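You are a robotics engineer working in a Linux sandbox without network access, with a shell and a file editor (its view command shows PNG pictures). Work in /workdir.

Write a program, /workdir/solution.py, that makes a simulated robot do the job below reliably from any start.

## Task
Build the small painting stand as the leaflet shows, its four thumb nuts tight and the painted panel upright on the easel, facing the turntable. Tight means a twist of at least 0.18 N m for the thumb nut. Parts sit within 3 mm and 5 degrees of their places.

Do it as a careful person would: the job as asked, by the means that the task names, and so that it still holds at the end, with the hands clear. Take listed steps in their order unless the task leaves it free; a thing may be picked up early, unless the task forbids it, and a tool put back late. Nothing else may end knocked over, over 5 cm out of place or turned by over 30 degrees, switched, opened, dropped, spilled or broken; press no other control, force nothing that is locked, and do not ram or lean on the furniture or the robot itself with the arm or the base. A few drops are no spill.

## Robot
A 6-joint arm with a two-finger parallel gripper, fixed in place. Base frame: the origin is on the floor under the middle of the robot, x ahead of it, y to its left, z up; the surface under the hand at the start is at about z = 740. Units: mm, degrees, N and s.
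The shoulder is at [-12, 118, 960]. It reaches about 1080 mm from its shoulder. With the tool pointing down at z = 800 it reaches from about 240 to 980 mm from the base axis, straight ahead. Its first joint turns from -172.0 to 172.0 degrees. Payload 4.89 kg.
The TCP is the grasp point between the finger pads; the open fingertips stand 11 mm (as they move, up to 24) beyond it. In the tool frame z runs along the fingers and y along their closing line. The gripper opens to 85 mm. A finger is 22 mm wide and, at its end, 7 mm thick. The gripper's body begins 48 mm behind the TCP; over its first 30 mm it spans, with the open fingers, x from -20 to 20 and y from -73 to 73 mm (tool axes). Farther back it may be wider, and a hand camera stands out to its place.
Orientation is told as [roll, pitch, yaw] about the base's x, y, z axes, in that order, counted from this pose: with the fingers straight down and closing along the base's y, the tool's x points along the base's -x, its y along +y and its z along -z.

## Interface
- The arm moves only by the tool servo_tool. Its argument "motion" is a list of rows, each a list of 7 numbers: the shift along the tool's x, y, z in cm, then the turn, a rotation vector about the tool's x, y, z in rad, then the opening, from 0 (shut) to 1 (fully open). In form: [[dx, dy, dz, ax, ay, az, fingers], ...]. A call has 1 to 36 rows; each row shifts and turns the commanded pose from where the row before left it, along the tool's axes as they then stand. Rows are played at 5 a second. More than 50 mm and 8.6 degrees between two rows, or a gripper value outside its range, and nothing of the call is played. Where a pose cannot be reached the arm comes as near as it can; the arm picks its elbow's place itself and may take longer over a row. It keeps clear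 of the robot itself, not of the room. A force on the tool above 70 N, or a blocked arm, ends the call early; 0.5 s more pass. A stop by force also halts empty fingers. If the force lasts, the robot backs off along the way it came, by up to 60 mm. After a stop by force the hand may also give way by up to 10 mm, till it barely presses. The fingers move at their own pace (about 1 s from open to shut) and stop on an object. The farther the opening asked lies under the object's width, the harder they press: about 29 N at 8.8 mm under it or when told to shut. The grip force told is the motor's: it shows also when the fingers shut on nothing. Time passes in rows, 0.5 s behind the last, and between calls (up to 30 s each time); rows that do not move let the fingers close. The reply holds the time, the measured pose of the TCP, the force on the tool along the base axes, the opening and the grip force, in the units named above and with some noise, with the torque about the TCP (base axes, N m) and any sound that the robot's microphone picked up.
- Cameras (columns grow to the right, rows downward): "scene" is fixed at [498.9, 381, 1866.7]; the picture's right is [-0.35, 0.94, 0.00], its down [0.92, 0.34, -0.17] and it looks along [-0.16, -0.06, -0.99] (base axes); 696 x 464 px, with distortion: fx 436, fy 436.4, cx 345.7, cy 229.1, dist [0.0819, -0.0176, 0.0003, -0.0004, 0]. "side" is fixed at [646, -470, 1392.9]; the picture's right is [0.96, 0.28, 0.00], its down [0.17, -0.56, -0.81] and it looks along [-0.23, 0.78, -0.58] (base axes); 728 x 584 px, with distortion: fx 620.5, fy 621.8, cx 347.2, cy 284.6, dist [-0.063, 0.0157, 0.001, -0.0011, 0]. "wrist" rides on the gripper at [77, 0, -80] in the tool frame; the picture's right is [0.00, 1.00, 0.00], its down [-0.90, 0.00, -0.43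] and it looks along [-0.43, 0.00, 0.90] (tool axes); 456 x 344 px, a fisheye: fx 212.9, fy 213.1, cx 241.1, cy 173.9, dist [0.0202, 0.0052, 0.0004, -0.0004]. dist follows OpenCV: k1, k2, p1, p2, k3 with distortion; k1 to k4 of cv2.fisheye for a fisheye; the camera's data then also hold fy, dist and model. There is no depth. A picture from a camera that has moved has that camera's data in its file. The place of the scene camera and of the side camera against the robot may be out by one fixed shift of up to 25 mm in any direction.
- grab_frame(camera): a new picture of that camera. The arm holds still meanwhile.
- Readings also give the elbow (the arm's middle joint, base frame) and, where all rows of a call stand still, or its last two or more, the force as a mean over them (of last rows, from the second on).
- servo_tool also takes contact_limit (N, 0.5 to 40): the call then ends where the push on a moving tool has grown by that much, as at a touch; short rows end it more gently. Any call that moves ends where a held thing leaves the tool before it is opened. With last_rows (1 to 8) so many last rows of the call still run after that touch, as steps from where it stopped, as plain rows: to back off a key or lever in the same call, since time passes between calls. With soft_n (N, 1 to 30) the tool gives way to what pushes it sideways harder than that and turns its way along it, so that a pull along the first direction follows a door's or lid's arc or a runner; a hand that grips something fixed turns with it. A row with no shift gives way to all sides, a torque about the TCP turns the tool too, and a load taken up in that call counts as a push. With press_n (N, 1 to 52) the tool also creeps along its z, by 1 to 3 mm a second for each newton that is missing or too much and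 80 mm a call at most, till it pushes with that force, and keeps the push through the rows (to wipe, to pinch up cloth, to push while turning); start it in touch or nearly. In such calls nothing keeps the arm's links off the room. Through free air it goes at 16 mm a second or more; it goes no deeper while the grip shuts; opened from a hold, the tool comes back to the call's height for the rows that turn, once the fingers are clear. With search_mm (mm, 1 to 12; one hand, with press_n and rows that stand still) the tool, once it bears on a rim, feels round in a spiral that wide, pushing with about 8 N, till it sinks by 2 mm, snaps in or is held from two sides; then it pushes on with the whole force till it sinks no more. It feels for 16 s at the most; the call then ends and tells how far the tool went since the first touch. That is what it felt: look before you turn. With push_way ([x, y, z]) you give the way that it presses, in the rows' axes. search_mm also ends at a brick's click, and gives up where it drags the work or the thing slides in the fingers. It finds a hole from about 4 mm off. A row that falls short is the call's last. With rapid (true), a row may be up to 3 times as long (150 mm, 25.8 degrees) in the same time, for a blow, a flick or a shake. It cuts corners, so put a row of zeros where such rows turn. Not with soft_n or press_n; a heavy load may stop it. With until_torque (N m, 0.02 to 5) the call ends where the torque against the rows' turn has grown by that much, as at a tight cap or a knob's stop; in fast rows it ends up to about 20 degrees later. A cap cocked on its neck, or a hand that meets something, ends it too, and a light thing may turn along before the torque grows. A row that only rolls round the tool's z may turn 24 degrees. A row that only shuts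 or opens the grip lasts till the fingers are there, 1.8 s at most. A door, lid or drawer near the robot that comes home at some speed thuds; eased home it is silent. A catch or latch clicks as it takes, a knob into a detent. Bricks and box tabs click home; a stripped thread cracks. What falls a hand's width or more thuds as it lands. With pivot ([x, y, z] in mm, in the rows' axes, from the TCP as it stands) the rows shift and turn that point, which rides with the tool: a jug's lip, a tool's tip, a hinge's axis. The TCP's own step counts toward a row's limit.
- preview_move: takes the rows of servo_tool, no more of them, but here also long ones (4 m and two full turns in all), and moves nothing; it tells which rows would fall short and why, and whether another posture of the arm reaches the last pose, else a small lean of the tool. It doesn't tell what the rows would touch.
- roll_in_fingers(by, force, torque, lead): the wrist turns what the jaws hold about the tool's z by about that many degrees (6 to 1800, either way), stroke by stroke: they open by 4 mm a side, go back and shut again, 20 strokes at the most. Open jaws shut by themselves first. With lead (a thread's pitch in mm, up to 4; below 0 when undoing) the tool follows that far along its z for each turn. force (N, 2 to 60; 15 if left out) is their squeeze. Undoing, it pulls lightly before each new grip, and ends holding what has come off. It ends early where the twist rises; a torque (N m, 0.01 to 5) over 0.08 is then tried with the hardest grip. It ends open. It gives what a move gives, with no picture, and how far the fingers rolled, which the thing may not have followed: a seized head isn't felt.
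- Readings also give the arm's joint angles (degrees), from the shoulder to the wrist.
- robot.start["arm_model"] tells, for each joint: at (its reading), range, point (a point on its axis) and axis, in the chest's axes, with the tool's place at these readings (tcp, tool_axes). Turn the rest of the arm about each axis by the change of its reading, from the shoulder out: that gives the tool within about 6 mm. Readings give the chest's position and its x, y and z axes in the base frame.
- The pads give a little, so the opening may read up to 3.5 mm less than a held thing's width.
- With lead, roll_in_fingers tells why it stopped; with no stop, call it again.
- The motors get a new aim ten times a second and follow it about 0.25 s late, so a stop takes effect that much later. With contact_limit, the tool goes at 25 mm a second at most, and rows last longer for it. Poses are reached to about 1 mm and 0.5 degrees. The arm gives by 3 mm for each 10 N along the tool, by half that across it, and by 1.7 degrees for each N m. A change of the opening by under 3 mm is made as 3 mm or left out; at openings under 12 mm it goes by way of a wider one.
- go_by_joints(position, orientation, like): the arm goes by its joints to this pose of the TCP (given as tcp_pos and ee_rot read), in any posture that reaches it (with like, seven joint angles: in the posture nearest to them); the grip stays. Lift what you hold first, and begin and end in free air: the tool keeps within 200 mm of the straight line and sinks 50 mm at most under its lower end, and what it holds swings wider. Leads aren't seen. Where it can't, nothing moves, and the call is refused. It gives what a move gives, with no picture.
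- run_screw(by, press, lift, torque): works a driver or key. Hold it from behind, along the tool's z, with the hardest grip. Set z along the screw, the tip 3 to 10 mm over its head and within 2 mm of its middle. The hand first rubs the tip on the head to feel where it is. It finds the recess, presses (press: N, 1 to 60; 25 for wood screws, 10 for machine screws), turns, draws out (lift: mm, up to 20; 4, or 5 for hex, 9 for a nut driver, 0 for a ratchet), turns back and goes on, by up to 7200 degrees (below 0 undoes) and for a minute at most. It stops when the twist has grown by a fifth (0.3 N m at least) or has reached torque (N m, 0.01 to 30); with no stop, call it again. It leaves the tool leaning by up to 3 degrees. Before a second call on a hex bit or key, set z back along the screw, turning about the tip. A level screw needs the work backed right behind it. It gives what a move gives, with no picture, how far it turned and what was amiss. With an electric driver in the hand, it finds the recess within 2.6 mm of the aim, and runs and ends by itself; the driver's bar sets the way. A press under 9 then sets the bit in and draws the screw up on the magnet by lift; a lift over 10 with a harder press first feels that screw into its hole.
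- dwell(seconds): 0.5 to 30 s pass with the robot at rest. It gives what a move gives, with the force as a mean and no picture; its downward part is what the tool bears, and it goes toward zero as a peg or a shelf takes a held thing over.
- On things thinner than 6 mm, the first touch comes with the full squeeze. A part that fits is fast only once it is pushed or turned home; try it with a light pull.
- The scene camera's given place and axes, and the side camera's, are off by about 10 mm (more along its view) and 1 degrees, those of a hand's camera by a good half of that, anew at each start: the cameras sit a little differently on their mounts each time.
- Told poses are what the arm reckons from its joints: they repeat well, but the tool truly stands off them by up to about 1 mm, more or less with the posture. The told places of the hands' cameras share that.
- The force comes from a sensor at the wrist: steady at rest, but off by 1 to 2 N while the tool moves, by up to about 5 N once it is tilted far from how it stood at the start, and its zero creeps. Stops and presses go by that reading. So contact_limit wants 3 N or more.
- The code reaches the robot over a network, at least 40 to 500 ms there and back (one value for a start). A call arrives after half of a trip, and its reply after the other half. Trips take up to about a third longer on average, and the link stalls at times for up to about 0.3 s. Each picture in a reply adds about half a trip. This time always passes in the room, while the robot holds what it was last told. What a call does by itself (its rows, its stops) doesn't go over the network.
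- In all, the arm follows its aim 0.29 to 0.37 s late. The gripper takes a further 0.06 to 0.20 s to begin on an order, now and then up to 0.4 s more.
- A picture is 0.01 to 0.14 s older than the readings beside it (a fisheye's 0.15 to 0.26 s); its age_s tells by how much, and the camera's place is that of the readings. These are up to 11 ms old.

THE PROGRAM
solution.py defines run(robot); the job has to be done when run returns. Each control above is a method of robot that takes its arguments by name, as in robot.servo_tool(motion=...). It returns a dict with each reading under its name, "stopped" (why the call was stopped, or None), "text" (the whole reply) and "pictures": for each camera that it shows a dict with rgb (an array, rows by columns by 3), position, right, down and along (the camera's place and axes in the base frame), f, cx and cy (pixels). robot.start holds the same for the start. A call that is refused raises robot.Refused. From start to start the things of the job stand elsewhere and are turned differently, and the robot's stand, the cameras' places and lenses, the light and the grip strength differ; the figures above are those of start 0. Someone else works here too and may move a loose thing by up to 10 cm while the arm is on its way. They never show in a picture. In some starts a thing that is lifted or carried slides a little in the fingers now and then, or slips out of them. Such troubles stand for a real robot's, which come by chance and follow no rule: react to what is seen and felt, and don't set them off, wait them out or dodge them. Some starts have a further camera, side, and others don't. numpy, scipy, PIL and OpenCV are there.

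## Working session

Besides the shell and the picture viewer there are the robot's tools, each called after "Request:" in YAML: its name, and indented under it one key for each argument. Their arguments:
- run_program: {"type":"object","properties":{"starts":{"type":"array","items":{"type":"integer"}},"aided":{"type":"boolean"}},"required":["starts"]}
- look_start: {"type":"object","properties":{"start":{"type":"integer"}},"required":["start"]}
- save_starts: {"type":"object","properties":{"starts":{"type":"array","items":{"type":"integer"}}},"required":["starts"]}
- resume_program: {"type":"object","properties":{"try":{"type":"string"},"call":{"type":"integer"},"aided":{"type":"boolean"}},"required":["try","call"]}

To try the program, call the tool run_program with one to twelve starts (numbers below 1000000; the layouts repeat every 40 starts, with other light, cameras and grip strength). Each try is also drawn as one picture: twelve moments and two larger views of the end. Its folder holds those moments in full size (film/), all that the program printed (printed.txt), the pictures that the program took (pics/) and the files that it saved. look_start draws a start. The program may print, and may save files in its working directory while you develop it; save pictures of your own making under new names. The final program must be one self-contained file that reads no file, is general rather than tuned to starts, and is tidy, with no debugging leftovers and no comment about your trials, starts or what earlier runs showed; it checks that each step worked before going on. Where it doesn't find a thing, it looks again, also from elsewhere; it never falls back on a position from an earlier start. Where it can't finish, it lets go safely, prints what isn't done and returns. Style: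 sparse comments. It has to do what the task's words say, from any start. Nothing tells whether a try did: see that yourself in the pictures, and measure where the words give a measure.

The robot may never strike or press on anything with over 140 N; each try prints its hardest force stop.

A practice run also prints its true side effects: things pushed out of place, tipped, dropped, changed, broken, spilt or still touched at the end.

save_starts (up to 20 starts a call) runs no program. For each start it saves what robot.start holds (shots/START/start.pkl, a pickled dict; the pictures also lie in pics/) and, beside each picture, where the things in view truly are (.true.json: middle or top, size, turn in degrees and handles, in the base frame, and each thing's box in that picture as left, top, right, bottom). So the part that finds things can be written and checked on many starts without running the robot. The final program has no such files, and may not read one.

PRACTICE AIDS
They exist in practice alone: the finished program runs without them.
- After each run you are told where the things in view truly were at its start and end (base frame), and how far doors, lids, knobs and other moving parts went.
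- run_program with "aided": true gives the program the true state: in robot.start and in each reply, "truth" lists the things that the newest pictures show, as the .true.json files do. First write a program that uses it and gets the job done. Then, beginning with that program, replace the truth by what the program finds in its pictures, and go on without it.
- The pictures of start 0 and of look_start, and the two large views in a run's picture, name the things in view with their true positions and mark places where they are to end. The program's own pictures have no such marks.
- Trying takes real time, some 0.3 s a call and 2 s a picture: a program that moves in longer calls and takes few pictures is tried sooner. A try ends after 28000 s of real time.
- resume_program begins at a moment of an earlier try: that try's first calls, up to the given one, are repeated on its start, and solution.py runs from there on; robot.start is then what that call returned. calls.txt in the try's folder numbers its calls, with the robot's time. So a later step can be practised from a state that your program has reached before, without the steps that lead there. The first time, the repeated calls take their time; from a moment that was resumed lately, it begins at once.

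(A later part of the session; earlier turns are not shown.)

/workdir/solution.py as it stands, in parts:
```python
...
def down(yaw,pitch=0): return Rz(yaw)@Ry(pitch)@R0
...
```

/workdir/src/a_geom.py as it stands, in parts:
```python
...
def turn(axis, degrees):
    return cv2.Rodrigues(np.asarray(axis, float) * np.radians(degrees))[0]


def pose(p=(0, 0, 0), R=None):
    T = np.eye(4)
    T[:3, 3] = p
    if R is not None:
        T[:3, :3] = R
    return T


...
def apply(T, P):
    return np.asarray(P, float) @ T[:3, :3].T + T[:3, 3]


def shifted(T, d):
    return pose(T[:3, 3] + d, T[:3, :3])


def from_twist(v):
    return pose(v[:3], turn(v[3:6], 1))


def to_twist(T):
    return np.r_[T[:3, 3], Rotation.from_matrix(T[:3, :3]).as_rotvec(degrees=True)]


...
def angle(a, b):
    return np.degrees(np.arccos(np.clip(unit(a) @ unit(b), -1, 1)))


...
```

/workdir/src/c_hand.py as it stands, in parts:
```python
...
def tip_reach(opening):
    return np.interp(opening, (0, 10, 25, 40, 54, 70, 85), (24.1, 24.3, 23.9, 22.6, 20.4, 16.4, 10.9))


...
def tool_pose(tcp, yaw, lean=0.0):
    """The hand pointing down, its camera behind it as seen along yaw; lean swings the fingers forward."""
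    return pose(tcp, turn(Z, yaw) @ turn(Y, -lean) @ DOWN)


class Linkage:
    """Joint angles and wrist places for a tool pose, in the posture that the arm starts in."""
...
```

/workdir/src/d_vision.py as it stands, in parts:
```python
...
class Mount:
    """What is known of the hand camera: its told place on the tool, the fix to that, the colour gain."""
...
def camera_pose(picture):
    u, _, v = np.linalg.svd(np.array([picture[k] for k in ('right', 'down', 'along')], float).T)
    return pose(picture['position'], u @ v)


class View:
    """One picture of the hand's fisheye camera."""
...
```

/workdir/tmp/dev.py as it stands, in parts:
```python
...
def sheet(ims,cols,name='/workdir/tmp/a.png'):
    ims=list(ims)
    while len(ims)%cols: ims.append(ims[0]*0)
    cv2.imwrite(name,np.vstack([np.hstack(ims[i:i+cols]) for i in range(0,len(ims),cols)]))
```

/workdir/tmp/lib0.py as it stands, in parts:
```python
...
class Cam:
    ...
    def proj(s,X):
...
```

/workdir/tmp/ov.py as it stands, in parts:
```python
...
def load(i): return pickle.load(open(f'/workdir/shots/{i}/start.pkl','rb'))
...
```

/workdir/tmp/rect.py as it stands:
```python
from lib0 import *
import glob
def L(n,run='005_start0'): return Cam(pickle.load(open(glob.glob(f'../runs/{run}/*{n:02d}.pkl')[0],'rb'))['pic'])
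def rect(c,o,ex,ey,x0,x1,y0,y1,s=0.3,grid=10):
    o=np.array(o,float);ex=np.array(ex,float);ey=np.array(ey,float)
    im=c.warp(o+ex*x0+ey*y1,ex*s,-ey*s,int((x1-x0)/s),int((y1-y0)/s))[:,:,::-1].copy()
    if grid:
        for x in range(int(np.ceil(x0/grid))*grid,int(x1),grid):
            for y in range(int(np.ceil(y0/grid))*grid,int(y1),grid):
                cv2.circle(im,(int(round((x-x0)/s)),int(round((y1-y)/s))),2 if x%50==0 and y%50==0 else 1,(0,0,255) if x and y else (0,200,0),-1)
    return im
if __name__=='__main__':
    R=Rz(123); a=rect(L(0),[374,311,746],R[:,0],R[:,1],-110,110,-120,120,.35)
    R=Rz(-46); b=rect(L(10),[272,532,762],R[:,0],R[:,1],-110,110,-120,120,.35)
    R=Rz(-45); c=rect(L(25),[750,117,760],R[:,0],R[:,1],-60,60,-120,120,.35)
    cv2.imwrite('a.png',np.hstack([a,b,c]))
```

View /workdir/tmp/a.png

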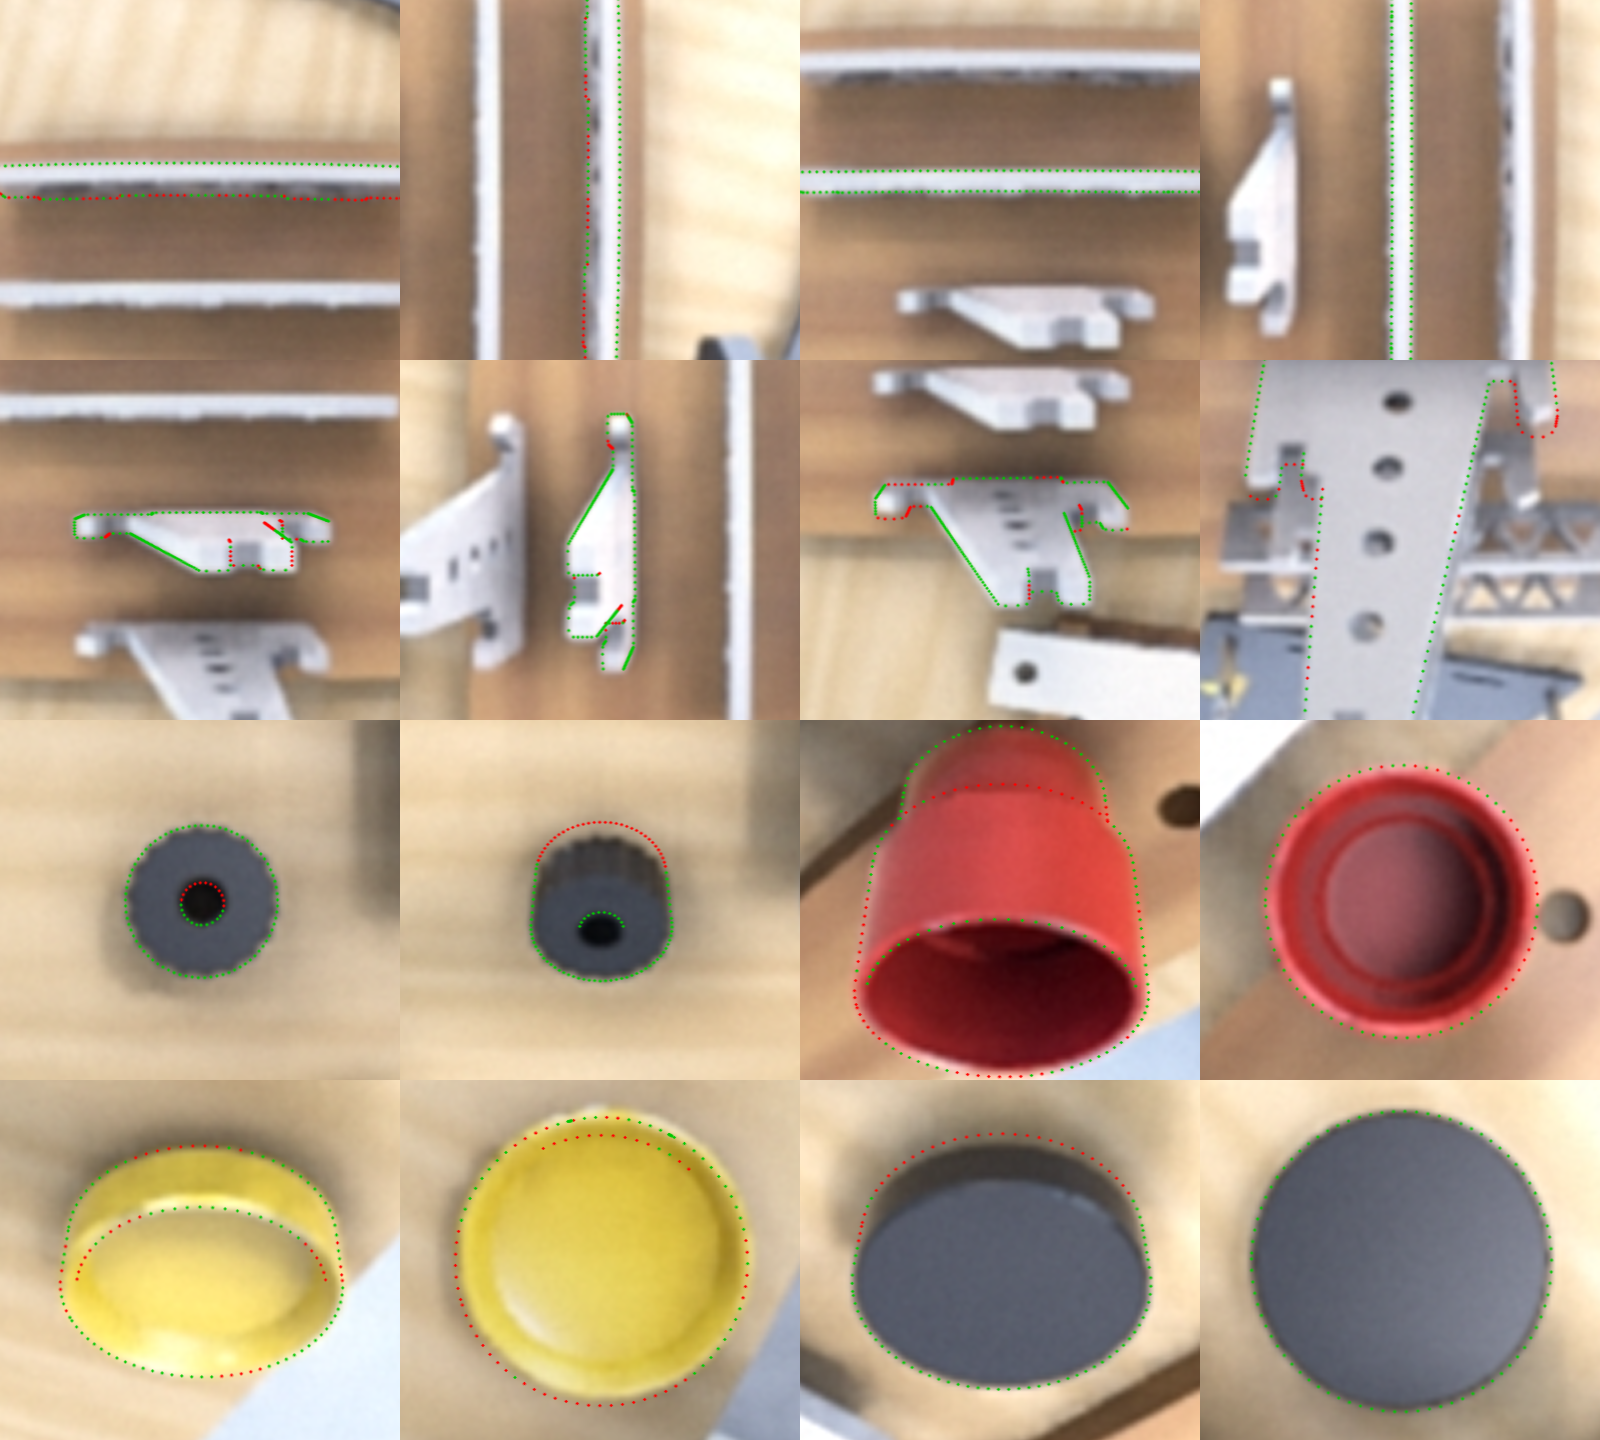

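```bash
cd /workdir; cat > src/e_arm.py <<'E'


# ---------------------------------------------------------------- moving

class Trouble(Exception):
    """A step didn't go as planned."""


def reading_pose(reply):
    return pose(reply['tcp_pos'], Rotation.from_euler('xyz', reply['ee_rot'], degrees=True).as_matrix() @ DOWN)


class Arm:
    """Turns poses into rows, and keeps track of the commanded pose (aim) beside the measured one."""

    def __init__(self, robot):
        self.robot, self.linkage = robot, Linkage(robot.start)
        self.read(robot.start)
        self.aim, self.opening = self.pose, self.width
        self.mount = Mount(inv(self.pose) @ camera_pose(robot.start['pictures']['wrist']))

    def read(self, reply):
        self.reply, self.pose = reply, reading_pose(reply)
        self.force, self.torque = np.array(reply['wrist_force']), np.array(reply['wrist_torque'])
        self.width, self.squeeze = reply['gripper_width'], reply['finger_force']
        return reply['stopped']

    def row(self, step=np.zeros(6)):
        return [float(v) for v in (*step[:3] / 10, *np.radians(step[3:]), min(1.0, self.opening / FULL_OPEN))]

    def play(self, rows, **options):
        return self.read(self.robot.servo_tool(motion=rows, **options))

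    def move(self, *path, step=40.0, rest=0, **options):
        """Goes through the poses in straight lines; returns why it stopped early, or None."""
        stops, last = [self.aim], self.aim
        for T in path:
            d = to_twist(inv(last) @ T)
            count = int(max(np.linalg.norm(d[:3]) / step, np.linalg.norm(d[3:]) / 8.2)) + 1
            stops += [last @ from_twist(d * (k + 1) / count) for k in range(count)]
            last = T
        stops += [last] * rest
        for first in range(0, len(stops) - 1, 36):
            part = stops[first:first + 37]
            stopped = self.play([self.row(to_twist(inv(a) @ b)) for a, b in zip(part, part[1:])], **options)
            self.aim = part[-1]
            if stopped:
                self.aim = self.pose
                return stopped
        return None

    def set_fingers(self, opening):
        self.opening = float(np.clip(opening, 0, FULL_OPEN))
        self.play([self.row()])

    def feel(self):
        self.read(self.robot.dwell(seconds=0.5))
        return self.force

    def look(self):
        return View(self.robot.grab_frame(camera='wrist')['pictures']['wrist'], self.mount, self.width)

    def viewpoint(self, target, yaw, slant, distance):
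        """The tool pose whose camera sees target along yaw, slant degrees off straight down."""
        camera = self.mount.told
        T = tool_pose((0, 0, 0), yaw, slant - angle(camera[:3, 2], Z))
        return shifted(T, target - apply(T @ camera, (0, 0, distance)))
E
cat > tmp/exp1.py <<'E'
import pickle
np.set_printoptions(suppress=True,precision=2,linewidth=170)
def run(robot):
    a=Arm(robot)
    def go(*p,**k):
        s=a.move(*p,**k); print('  err',to_twist(inv(levelled0(a.aim))@levelled0(a.aim)@np.eye(4))[:0],a.pose[:3,3]-p[-1][:3,3],to_twist(inv(p[-1])@a.pose)[3:],a.force,s and s[:40]); return s
    def levelled0(T): return T
    def over(T,z=1000,**k):
        return go(shifted(a.aim,Z*max(0,z-a.aim[2,3])),shifted(T,Z*max(0,z-T[2,3])),T,**k)
    def side(name):
        P=robot.grab_frame(camera='side')['pictures']['side']; pickle.dump({'pic':P,'T':a.pose},open(name+'.pkl','wb'))
    def wrist(name):
        P=robot.grab_frame(camera='wrist')['pictures']['wrist']; pickle.dump({'pic':P,'T':a.pose,'w':a.width},open(name+'.pkl','wb'))
    show=np.array([600,-300,1275.])
    def demo(name,xy,tipz,yaw,w,gap,spin,low):
        a.opening=w+gap
        T=tool_pose((*xy,tipz+tip_reach(w)),yaw)
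        over(shifted(T,Z*35),rest=2); f0=a.feel().copy()
        go(T,step=5,contact_limit=6)
        a.set_fingers(0); print(name,'grip',a.width,a.squeeze,a.force)
        go(shifted(T,Z*35),step=10,rest=2); print(name,'weight',a.feel()-f0,a.torque); wrist('h_'+name)
        S=pose(show+Z*low,turn(Z,16)@turn(X,-35)@turn(Z,spin)@DOWN)
        go(shifted(T,Z*(1100-T[2,3])),tool_pose((560,-150,1200),16+spin),S,rest=2); side('s_'+name)
        go(tool_pose((560,-150,1200),16+spin),shifted(T,Z*(1100-T[2,3])),shifted(T,Z*20))
        go(shifted(T,-Z*2),step=3,contact_limit=4); print(name,'back',a.pose[2,3]-T[2,3])
        a.set_fingers(w+gap); go(shifted(a.aim,Z*60))
    demo('rib',(498.9,173.1),768,54,6,16,0,-15)
    demo('cheek',(567.2+5,130.7+7),853,54,6,16,0,30)
    demo('nut',(432.3,520.5),746,45,26,20,0,-20)
    demo('turntable',(112.5,464.4),752,45,54,16,0,-20)
    demo('dish',(254.6,810.6),749,45,52,16,0,-20)
    demo('cup',(162.8,612.4),784,45,50,16,0,0)
    print('steps')
    T=tool_pose((480,440,830),45); over(T,rest=2)
    for d in (0,.4,.8,.4,0,-.4,0):
        U=shifted(T,np.array([d,-d,0])); go(shifted(U,Z*4),U,step=2,rest=1)
    for d in (.4,.8,.4,0,-.4,0):
        U=shifted(T,np.array([d,-d,0])); go(shifted(U,Z*4+X*3+Y*-3),U,step=3,rest=1)
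    for i in range(4): go(shifted(a.aim,-Z*3),step=1.5)
E
cat src/[a-y]_*.py tmp/exp1.py > solution.py
```

```text
(no output)
```

Request:
run_program:
  starts: [0]

```text
start 0: the program ran to its end; ended at 214 s after 98 calls; force stops 0; side effects: stand table on the floor; picture: runs/007_start0/film.png
truly, at the start (base frame, mm): steel base plate middle [374.0, 311.0, 772.0], turned 123.0 degrees; truss rib middle [499.0, 173.0, 768.0], turned -36.0 degrees; truss rib middle [532.0, 150.0, 768.0], turned -36.0 degrees; deck plate middle [272.0, 532.0, 758.0], turned -46.0 degrees; ring arm middle [750.0, 117.0, 757.0], turned -45.0 degrees; easel cheek middle [568.0, 131.0, 812.0], turned -36.0 degrees; easel cheek middle [600.0, 108.0, 812.0], turned -36.0 degrees; cross bar middle [579.0, 497.0, 751.0], turned -28.0 degrees; cross bar middle [639.0, 264.0, 762.0], turned -36.0 degrees; small turntable middle [114.0, 464.0, 750.0], turned 26.0 degrees; rinse cup middle [163.0, 612.0, 778.0], turned 38.0 degrees; palette dish middle [255.0, 809.0, 749.0], turned 57.0 degrees; painted panel middle [665.0, 301.0, 834.0], turned -36.0 degrees; thumb nut middle [0.0, 492.0, 748.0], turned 96.0 degrees; thumb nut middle [148.0, 341.0, 748.0], turned -49.0 degrees; thumb nut middle [433.0, 520.0, 748.0], turned -143.0 degrees
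truly, at the end (base frame, mm): steel base plate middle [374.0, 311.0, 772.0], turned 123.0 degrees; truss rib middle [500.0, 174.0, 768.0], turned -36.0 degrees; truss rib middle [532.0, 150.0, 768.0], turned -36.0 degrees; deck plate middle [271.0, 532.0, 758.0], turned -46.0 degrees; ring arm middle [750.0, 117.0, 757.0], turned -45.0 degrees; easel cheek middle [568.0, 132.0, 812.0], turned -36.0 degrees; easel cheek middle [600.0, 108.0, 812.0], turned -36.0 degrees; cross bar middle [579.0, 497.0, 751.0], turned -28.0 degrees; cross bar middle [639.0, 264.0, 762.0], turned -36.0 degrees; small turntable middle [-697.0, 978.0, 10.0], turned 19.0 degrees; rinse cup middle [163.0, 612.0, 778.0], turned 38.0 degrees; palette dish middle [255.0, 809.0, 749.0], turned 57.0 degrees; painted panel middle [665.0, 301.0, 834.0], turned -36.0 degrees; thumb nut middle [0.0, 492.0, 748.0], turned 96.0 degrees; thumb nut middle [148.0, 341.0, 748.0], turned -49.0 degrees; thumb nut middle [433.0, 521.0, 748.0], turned -144.0 degrees
603.39] [-35.13  -7.58 -15.67] [-0.5  1.4  1.2] None
dish weight [1.2 1.2 0.1] [-0.22 -0.07  0.02]
  err [] [-856.3  947.5  115.3] [-50.2  -19.43 -39.94] [-0.9  0.6  1.1] None
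  err [] [-660.6   -78.5   631.69] [-49.71  -5.78 -16.63] [-1.6  1.1  1.2] None
  err [] [-672.5   -68.6   637.59] [-49.81  -5.9  -16.58] [-1.6  1.1  1.8] None
dish back 635.5857142857143
  err [] [-639.6   -97.6   616.49] [-49.71  -5.78 -16.63] [-1.5  0.5  1.3] None
  err [] [-505.9  -158.9   628.67] [-49.81  -5.9  -16.58] [-2.   1.3  1.4] None
  err [] [-525.8  -140.3   640.47] [-49.71  -5.78 -16.63] [-1.7  1.1  1.7] None
cup grip 0.0 20.3 [-2.   0.9  1.8]
  err [] [-506.3  -158.5   627.97] [-49.71  -5.78 -16.63] [-1.7  1.6  1.2] None
cup weight [0.1 0.6 0.2] [-0.31 -0.27 -0.03]
  err [] [-941.9  752.2  195.1] [-83.8   -6.88 -46.6 ] [-1.6  1.3  1.6] None
  err [] [-645.9  -160.9   899.37] [-84.61  -4.17 -22.06] [-2.5  2.   1.8] None
  err [] [-648.9  -157.9   919.27] [-84.71  -4.15 -22.07] [-2.7  1.5  1.4] None
cup back 917.2714285714285
  err [] [-599.7  -191.6   865.27] [-84.81  -3.96 -21.93] [-2.5  2.8  1.2] None
steps
  err [] [-796.8  -88.2  896.2] [-84.9   -3.95 -21.94] [-2.4  1.3  1.8] None
  err [] [-799.3  -86.   894.9] [-84.81  -3.96 -21.93] [-1.9  1.9  1.6] None
  err [] [-800.3  -84.8  895.1] [-84.81  -3.96 -21.93] [-1.9  1.5  1.4] None
  err [] [-801.2  -83.9  894.6] [-84.81  -3.96 -21.93] [-2.5  1.9  1.5] None
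  err [] [-801.3  -84.5  895. ] [-84.81  -3.96 -21.93] [-1.9  2.6  1.1] None
  err [] [-801.   -85.1  895.5] [-84.81  -3.96 -21.93] [-2.2  2.1  1.7] None
  err [] [-800.7  -85.3  896. ] [-84.81  -3.96 -21.93] [-2.6  1.9  1.3] None
  err [] [-800.9  -84.7  895.7] [-84.81  -3.96 -21.93] [-2.4  1.4  1.5] None
  err [] [-803.7  -83.5  897.1] [-84.71  -3.98 -21.92] [-2.   2.   1.1] None
  err [] [-804.   -82.6  896.9] [-84.71  -3.98 -21.92] [-2.2  2.9  1.6] None
  err [] [-803.6  -83.1  896.8] [-84.81  -3.96 -21.93] [-1.6  1.6  1.5] None
  err [] [-803.1  -84.2  897.9] [-84.81  -3.96 -21.93] [-1.9  2.1  1.4] None
  err [] [-803.   -83.7  898.1] [-84.71  -3.98 -21.92] [-1.3  2.6  1.1] None
  err [] [-803.5  -83.5  897.6] [-84.71  -3.98 -21.92] [-2.3  1.8  1.3] None
  err [] [-806.1  -82.5  900.4] [-84.81  -3.96 -21.93] [-2.1  2.   1.7] None
  err [] [-808.4  -80.9  903.4] [-84.81  -3.96 -21.93] [-1.8  2.2  1.4] None
  err [] [-811.   -78.5  905.3] [-84.81  -3.96 -21.93] [-1.9  2.3  1.1] None
  err [] [-813.5  -77.5  908.6] [-84.81  -3.96 -21.93] [-1.8  2.   1.4] None
```

```bash
cd /workdir; cat runs/007_start0/printed.txt | sed 's/err \[\] //' | head -70
```

```text
  [ 0.2  -0.6  -0.12] [-0.1  0.1  0. ] [0.2 0.4 1. ] None
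  [ 0.3  -0.4  -0.32] [-0.1  0.1  0. ] [-0.1  0.3  1. ] None
rib grip 6.1 27.8 [ 0.1 -0.2  1. ]
  [-0.3  -0.3  -0.02] [-0.1  0.1  0. ] [-0.1  0.7  0.1] None
rib weight [-0.6  0.7 -1. ] [-0.1  -0.03 -0.01]
  [0.4 0.  0.5] [0.1  0.2  0.11] [0.8 0.2 0. ] None
  [-0.3   0.3  -0.02] [ 0.1  0.2 -0.2] [ 0.  -0.4  0.9] None
  [0.5  0.2  1.68] [ 0.1  0.2 -0.2] [-0.5  0.   1.7] stopped in row 8: the force on the tool 
rib back -0.32000000000005
  [-1.  -0.2  0. ] [0. 0. 0.] [-0.3 -0.6  0.5] None
  [-0.4  -0.6  -0.22] [-0.2 -0.   0.3] [-0.6 -0.8  1.3] None
  [-0.2  -0.4  -0.22] [-0.2 -0.   0.3] [ 0.4 -0.2  1.5] None
cheek grip 6.1 27.6 [0.3 0.  1.5]
  [-0.6  -0.6   0.08] [-0.2 -0.   0.3] [-0.3 -0.3  0.5] None
cheek weight [ 0.4  1.  -1.4] [-0.03  0.    0.  ]
  [-2.3 -2.5 -1.1] [-0.2   0.01  0.36] [ 1.1  0.3 -0.7] None
  [-0.5  -0.6   0.58] [-0.1 -0.5  0.1] [0.1 0.1 0. ] None
  [-0.7  -0.9   1.58] [-0.1 -0.3  0.1] [ 0.2 -0.4  1.4] stopped in row 8: the force on the tool 
cheek back -0.42000000000007276
  [-0.2  0.1  0.5] [-0.  -0.1 -0. ] [0.5 0.1 0.6] None
  [-0.1  -0.2  -0.31] [-0.1  0.2  0.1] [-0.1 -0.1  1.1] None
  [ 0.   -0.2  -0.31] [-0.1  0.2  0.1] [ 0.7 -0.1  1.3] None
nut grip 25.6 28.5 [ 0.  -0.3  1.4]
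  [ 0.3   0.2  -0.71] [-0.1  0.2  0.1] [0.3 0.  0.3] None
nut weight [ 0.2  0.3 -0.5] [-0.01  0.02  0.  ]
  [-0.1  1.7  2.1] [-0.    0.2   0.11] [1.  0.1 0.4] None
  [0.6  0.9  0.09] [-0.1  0.2  0.3] [ 0.2 -0.3  1.2] None
  [0.6  0.5  1.39] [-0.1  0.3  0.3] [0.  0.7 1.7] stopped in row 8: the force on the tool 
nut back -0.6133333333332303
  [-0.2 -0.1  0.3] [ 0.  -0.1 -0. ] [ 0.1  0.1 -0.4] None
  [-0.5 -1.8 -0.7] [-0.  -0.2 -0.1] [0.1 0.  0.9] None
  [-0.5 -1.2 -0.6] [ 0.1 -0.2 -0.1] [-0.1 -0.1  0.4] None
turntable grip 53.1 29.1 [-0.4  0.1  0.6]
  [-0.9 -1.4 -0.3] [-0.  -0.2 -0.1] [0.2 0.2 0. ] None
turntable weight [ 0.1  0.3 -1.2] [-0.07  0.   -0.02]
  [-429.8  682.7 -142.2] [-34.4   -7.66 -24.63] [-0.4  0.1  0.6] None
  [-467.9  249.5  585.7] [-34.33  -7.43 -15.74] [-0.9  0.3  1.6] None
  [-476.4  258.9  589.5] [-34.22  -7.34 -15.7 ] [-1.4  1.   1.1] None
turntable back 587.5000000000001
  [-461.1  240.6  560.8] [-34.64  -7.61 -15.72] [-1.4  1.   1.3] None
  [-593.9  -116.8   603.59] [-35.12  -7.48 -15.64] [-1.2  0.7  1. ] None
  [-606.8  -100.8   609.89] [-35.13  -7.58 -15.67] [-1.6  0.7  1.2] None
dish grip 0.0 20.5 [-1.7  0.6  0.9]
  [-593.7  -117.2   603.39] [-35.13  -7.58 -15.67] [-0.5  1.4  1.2] None
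dish weight [1.2 1.2 0.1] [-0.22 -0.07  0.02]
  [-856.3  947.5  115.3] [-50.2  -19.43 -39.94] [-0.9  0.6  1.1] None
  [-660.6   -78.5   631.69] [-49.71  -5.78 -16.63] [-1.6  1.1  1.2] None
  [-672.5   -68.6   637.59] [-49.81  -5.9  -16.58] [-1.6  1.1  1.8] None
dish back 635.5857142857143
  [-639.6   -97.6   616.49] [-49.71  -5.78 -16.63] [-1.5  0.5  1.3] None
  [-505.9  -158.9   628.67] [-49.81  -5.9  -16.58] [-2.   1.3  1.4] None
  [-525.8  -140.3   640.47] [-49.71  -5.78 -16.63] [-1.7  1.1  1.7] None
cup grip 0.0 20.3 [-2.   0.9  1.8]
  [-506.3  -158.5   627.97] [-49.71  -5.78 -16.63] [-1.7  1.6  1.2] None
cup weight [0.1 0.6 0.2] [-0.31 -0.27 -0.03]
  [-941.9  752.2  195.1] [-83.8   -6.88 -46.6 ] [-1.6  1.3  1.6] None
  [-645.9  -160.9   899.37] [-84.61  -4.17 -22.06] [-2.5  2.   1.8] None
  [-648.9  -157.9   919.27] [-84.71  -4.15 -22.07] [-2.7  1.5  1.4] None
cup back 917.2714285714285
  [-599.7  -191.6   865.27] [-84.81  -3.96 -21.93] [-2.5  2.8  1.2] None
steps
  [-796.8  -88.2  896.2] [-84.9   -3.95 -21.94] [-2.4  1.3  1.8] None
  [-799.3  -86.   894.9] [-84.81  -3.96 -21.93] [-1.9  1.9  1.6] None
  [-800.3  -84.8  895.1] [-84.81  -3.96 -21.93] [-1.9  1.5  1.4] None
  [-801.2  -83.9  894.6] [-84.81  -3.96 -21.93] [-2.5  1.9  1.5] None
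  [-801.3  -84.5  895. ] [-84.81  -3.96 -21.93] [-1.9  2.6  1.1] None
  [-801.   -85.1  895.5] [-84.81  -3.96 -21.93] [-2.2  2.1  1.7] None
  [-800.7  -85.3  896. ] [-84.81  -3.96 -21.93] [-2.6  1.9  1.3] None
  [-800.9  -84.7  895.7] [-84.81  -3.96 -21.93] [-2.4  1.4  1.5] None
  [-803.7  -83.5  897.1] [-84.71  -3.98 -21.92] [-2.   2.   1.1] None
```

```bash
cd /workdir; sed -n 38,56p runs/007_start0/calls.txt; cd tmp; cat > t2.py <<'E'
from dev import *
from lib0 import Cam
from rect import rect
ims=[]
for n,w,z0,z1 in (('rib',85,-45,10),('cheek',50,-150,10),('nut',25,-40,0)):
    d=pickle.load(open(f'../runs/007_start0/s_{n}.pkl','rb')); c=Cam(d['pic']); T=d['T']
    ims.append(cv2.resize(c.img[:,:,::-1],(728,584)))
    print(n,c.proj(T[:3,3]))
ims=[cv2.resize(i,(546,438)) for i in ims]
for n in ('rib','cheek','nut'):
    ims.append(cv2.resize(pickle.load(open(f'../runs/007_start0/h_{n}.pkl','rb'))['pic']['rgb'][:,:,::-1],(546,438),interpolation=cv2.INTER_CUBIC))
sheet(ims,3)
E
python3 t2.py
```

```text
38 95.2 s servo_tool
39 96.6 s servo_tool
40 101.8 s servo_tool
41 103.2 s dwell
42 105.7 s servo_tool
43 108.2 s servo_tool
44 110.4 s servo_tool
45 111.7 s dwell
46 112.1 s grab_frame
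47 115.6 s servo_tool
48 115.9 s grab_frame
49 121.3 s servo_tool
50 123.9 s servo_tool
51 125.5 s servo_tool
52 126.8 s servo_tool
53 128.8 s servo_tool
54 130.1 s dwell
55 132.7 s servo_tool
56 134.9 s servo_tool
rib [360.46 300.54]
cheek [351.68 192.44]
nut [360.27 305.13]
```

View /workdir/tmp/a.png

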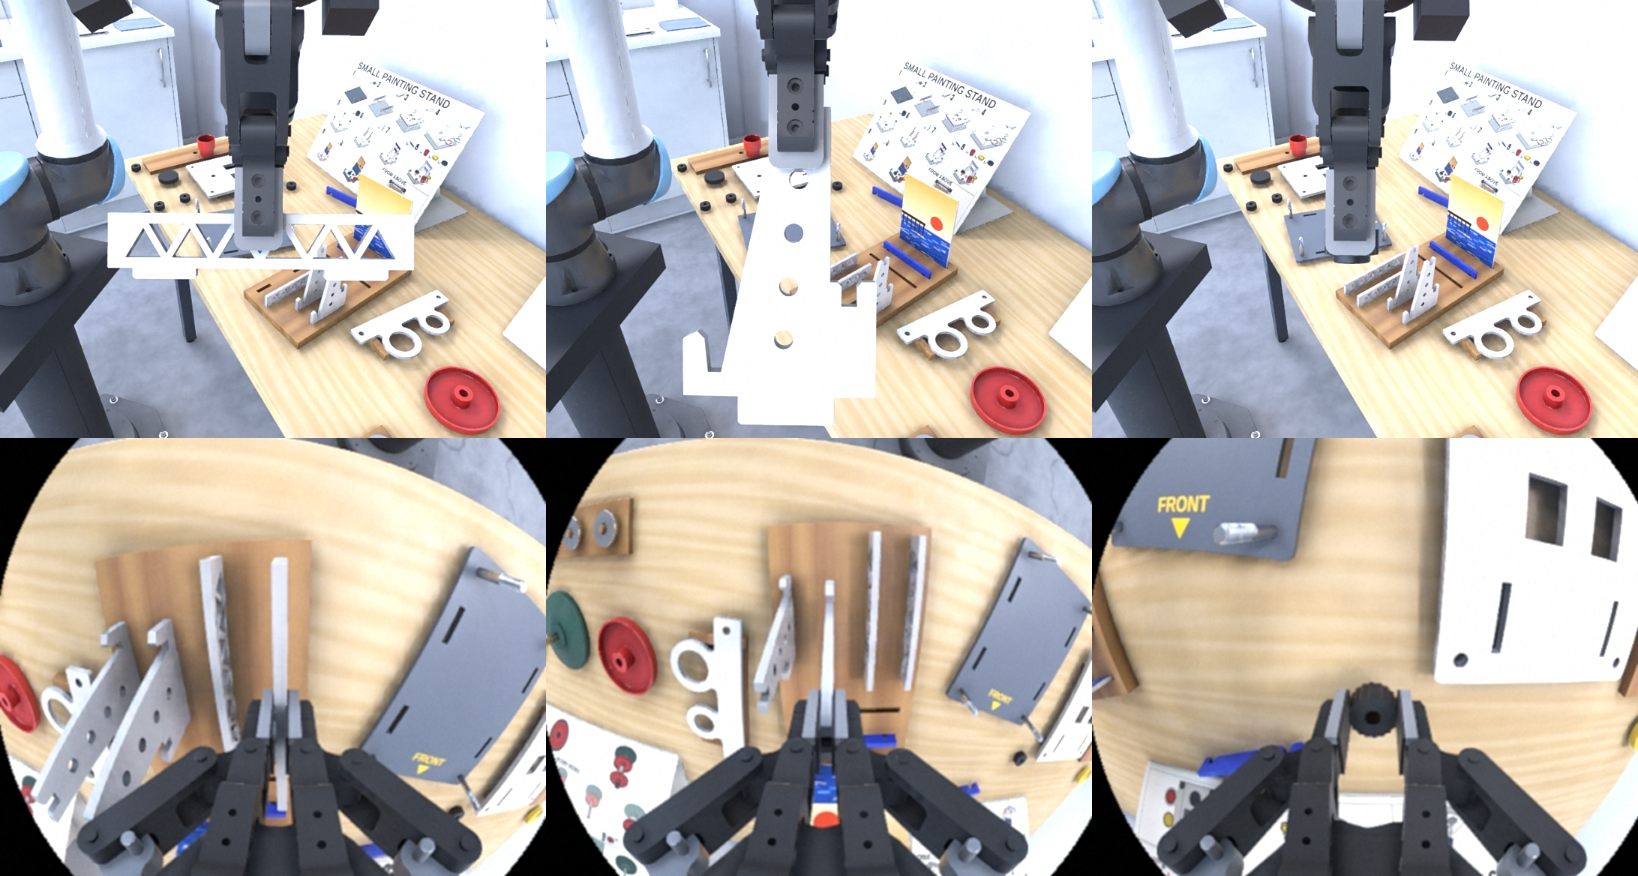

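```bash
cd /workdir && ls && wc -l src/*.py tmp/*.py
```

```text
pics
runs
shots
solution.py
src
start0
tmp
  225 src/a_geom.py
   44 src/b_parts.py
   46 src/base0.py
   91 src/c_hand.py
   42 src/cam0.py
  217 src/d_vision.py
   67 src/e_arm.py
   27 tmp/dev.py
   39 tmp/exp1.py
   96 tmp/geo.py
   88 tmp/lib0.py
   14 tmp/ov.py
   17 tmp/r2.py
   10 tmp/r3.py
   10 tmp/r4.py
   16 tmp/rect.py
   21 tmp/t1.py
   12 tmp/t2.py
   16 tmp/tr.py
 1098 total
```

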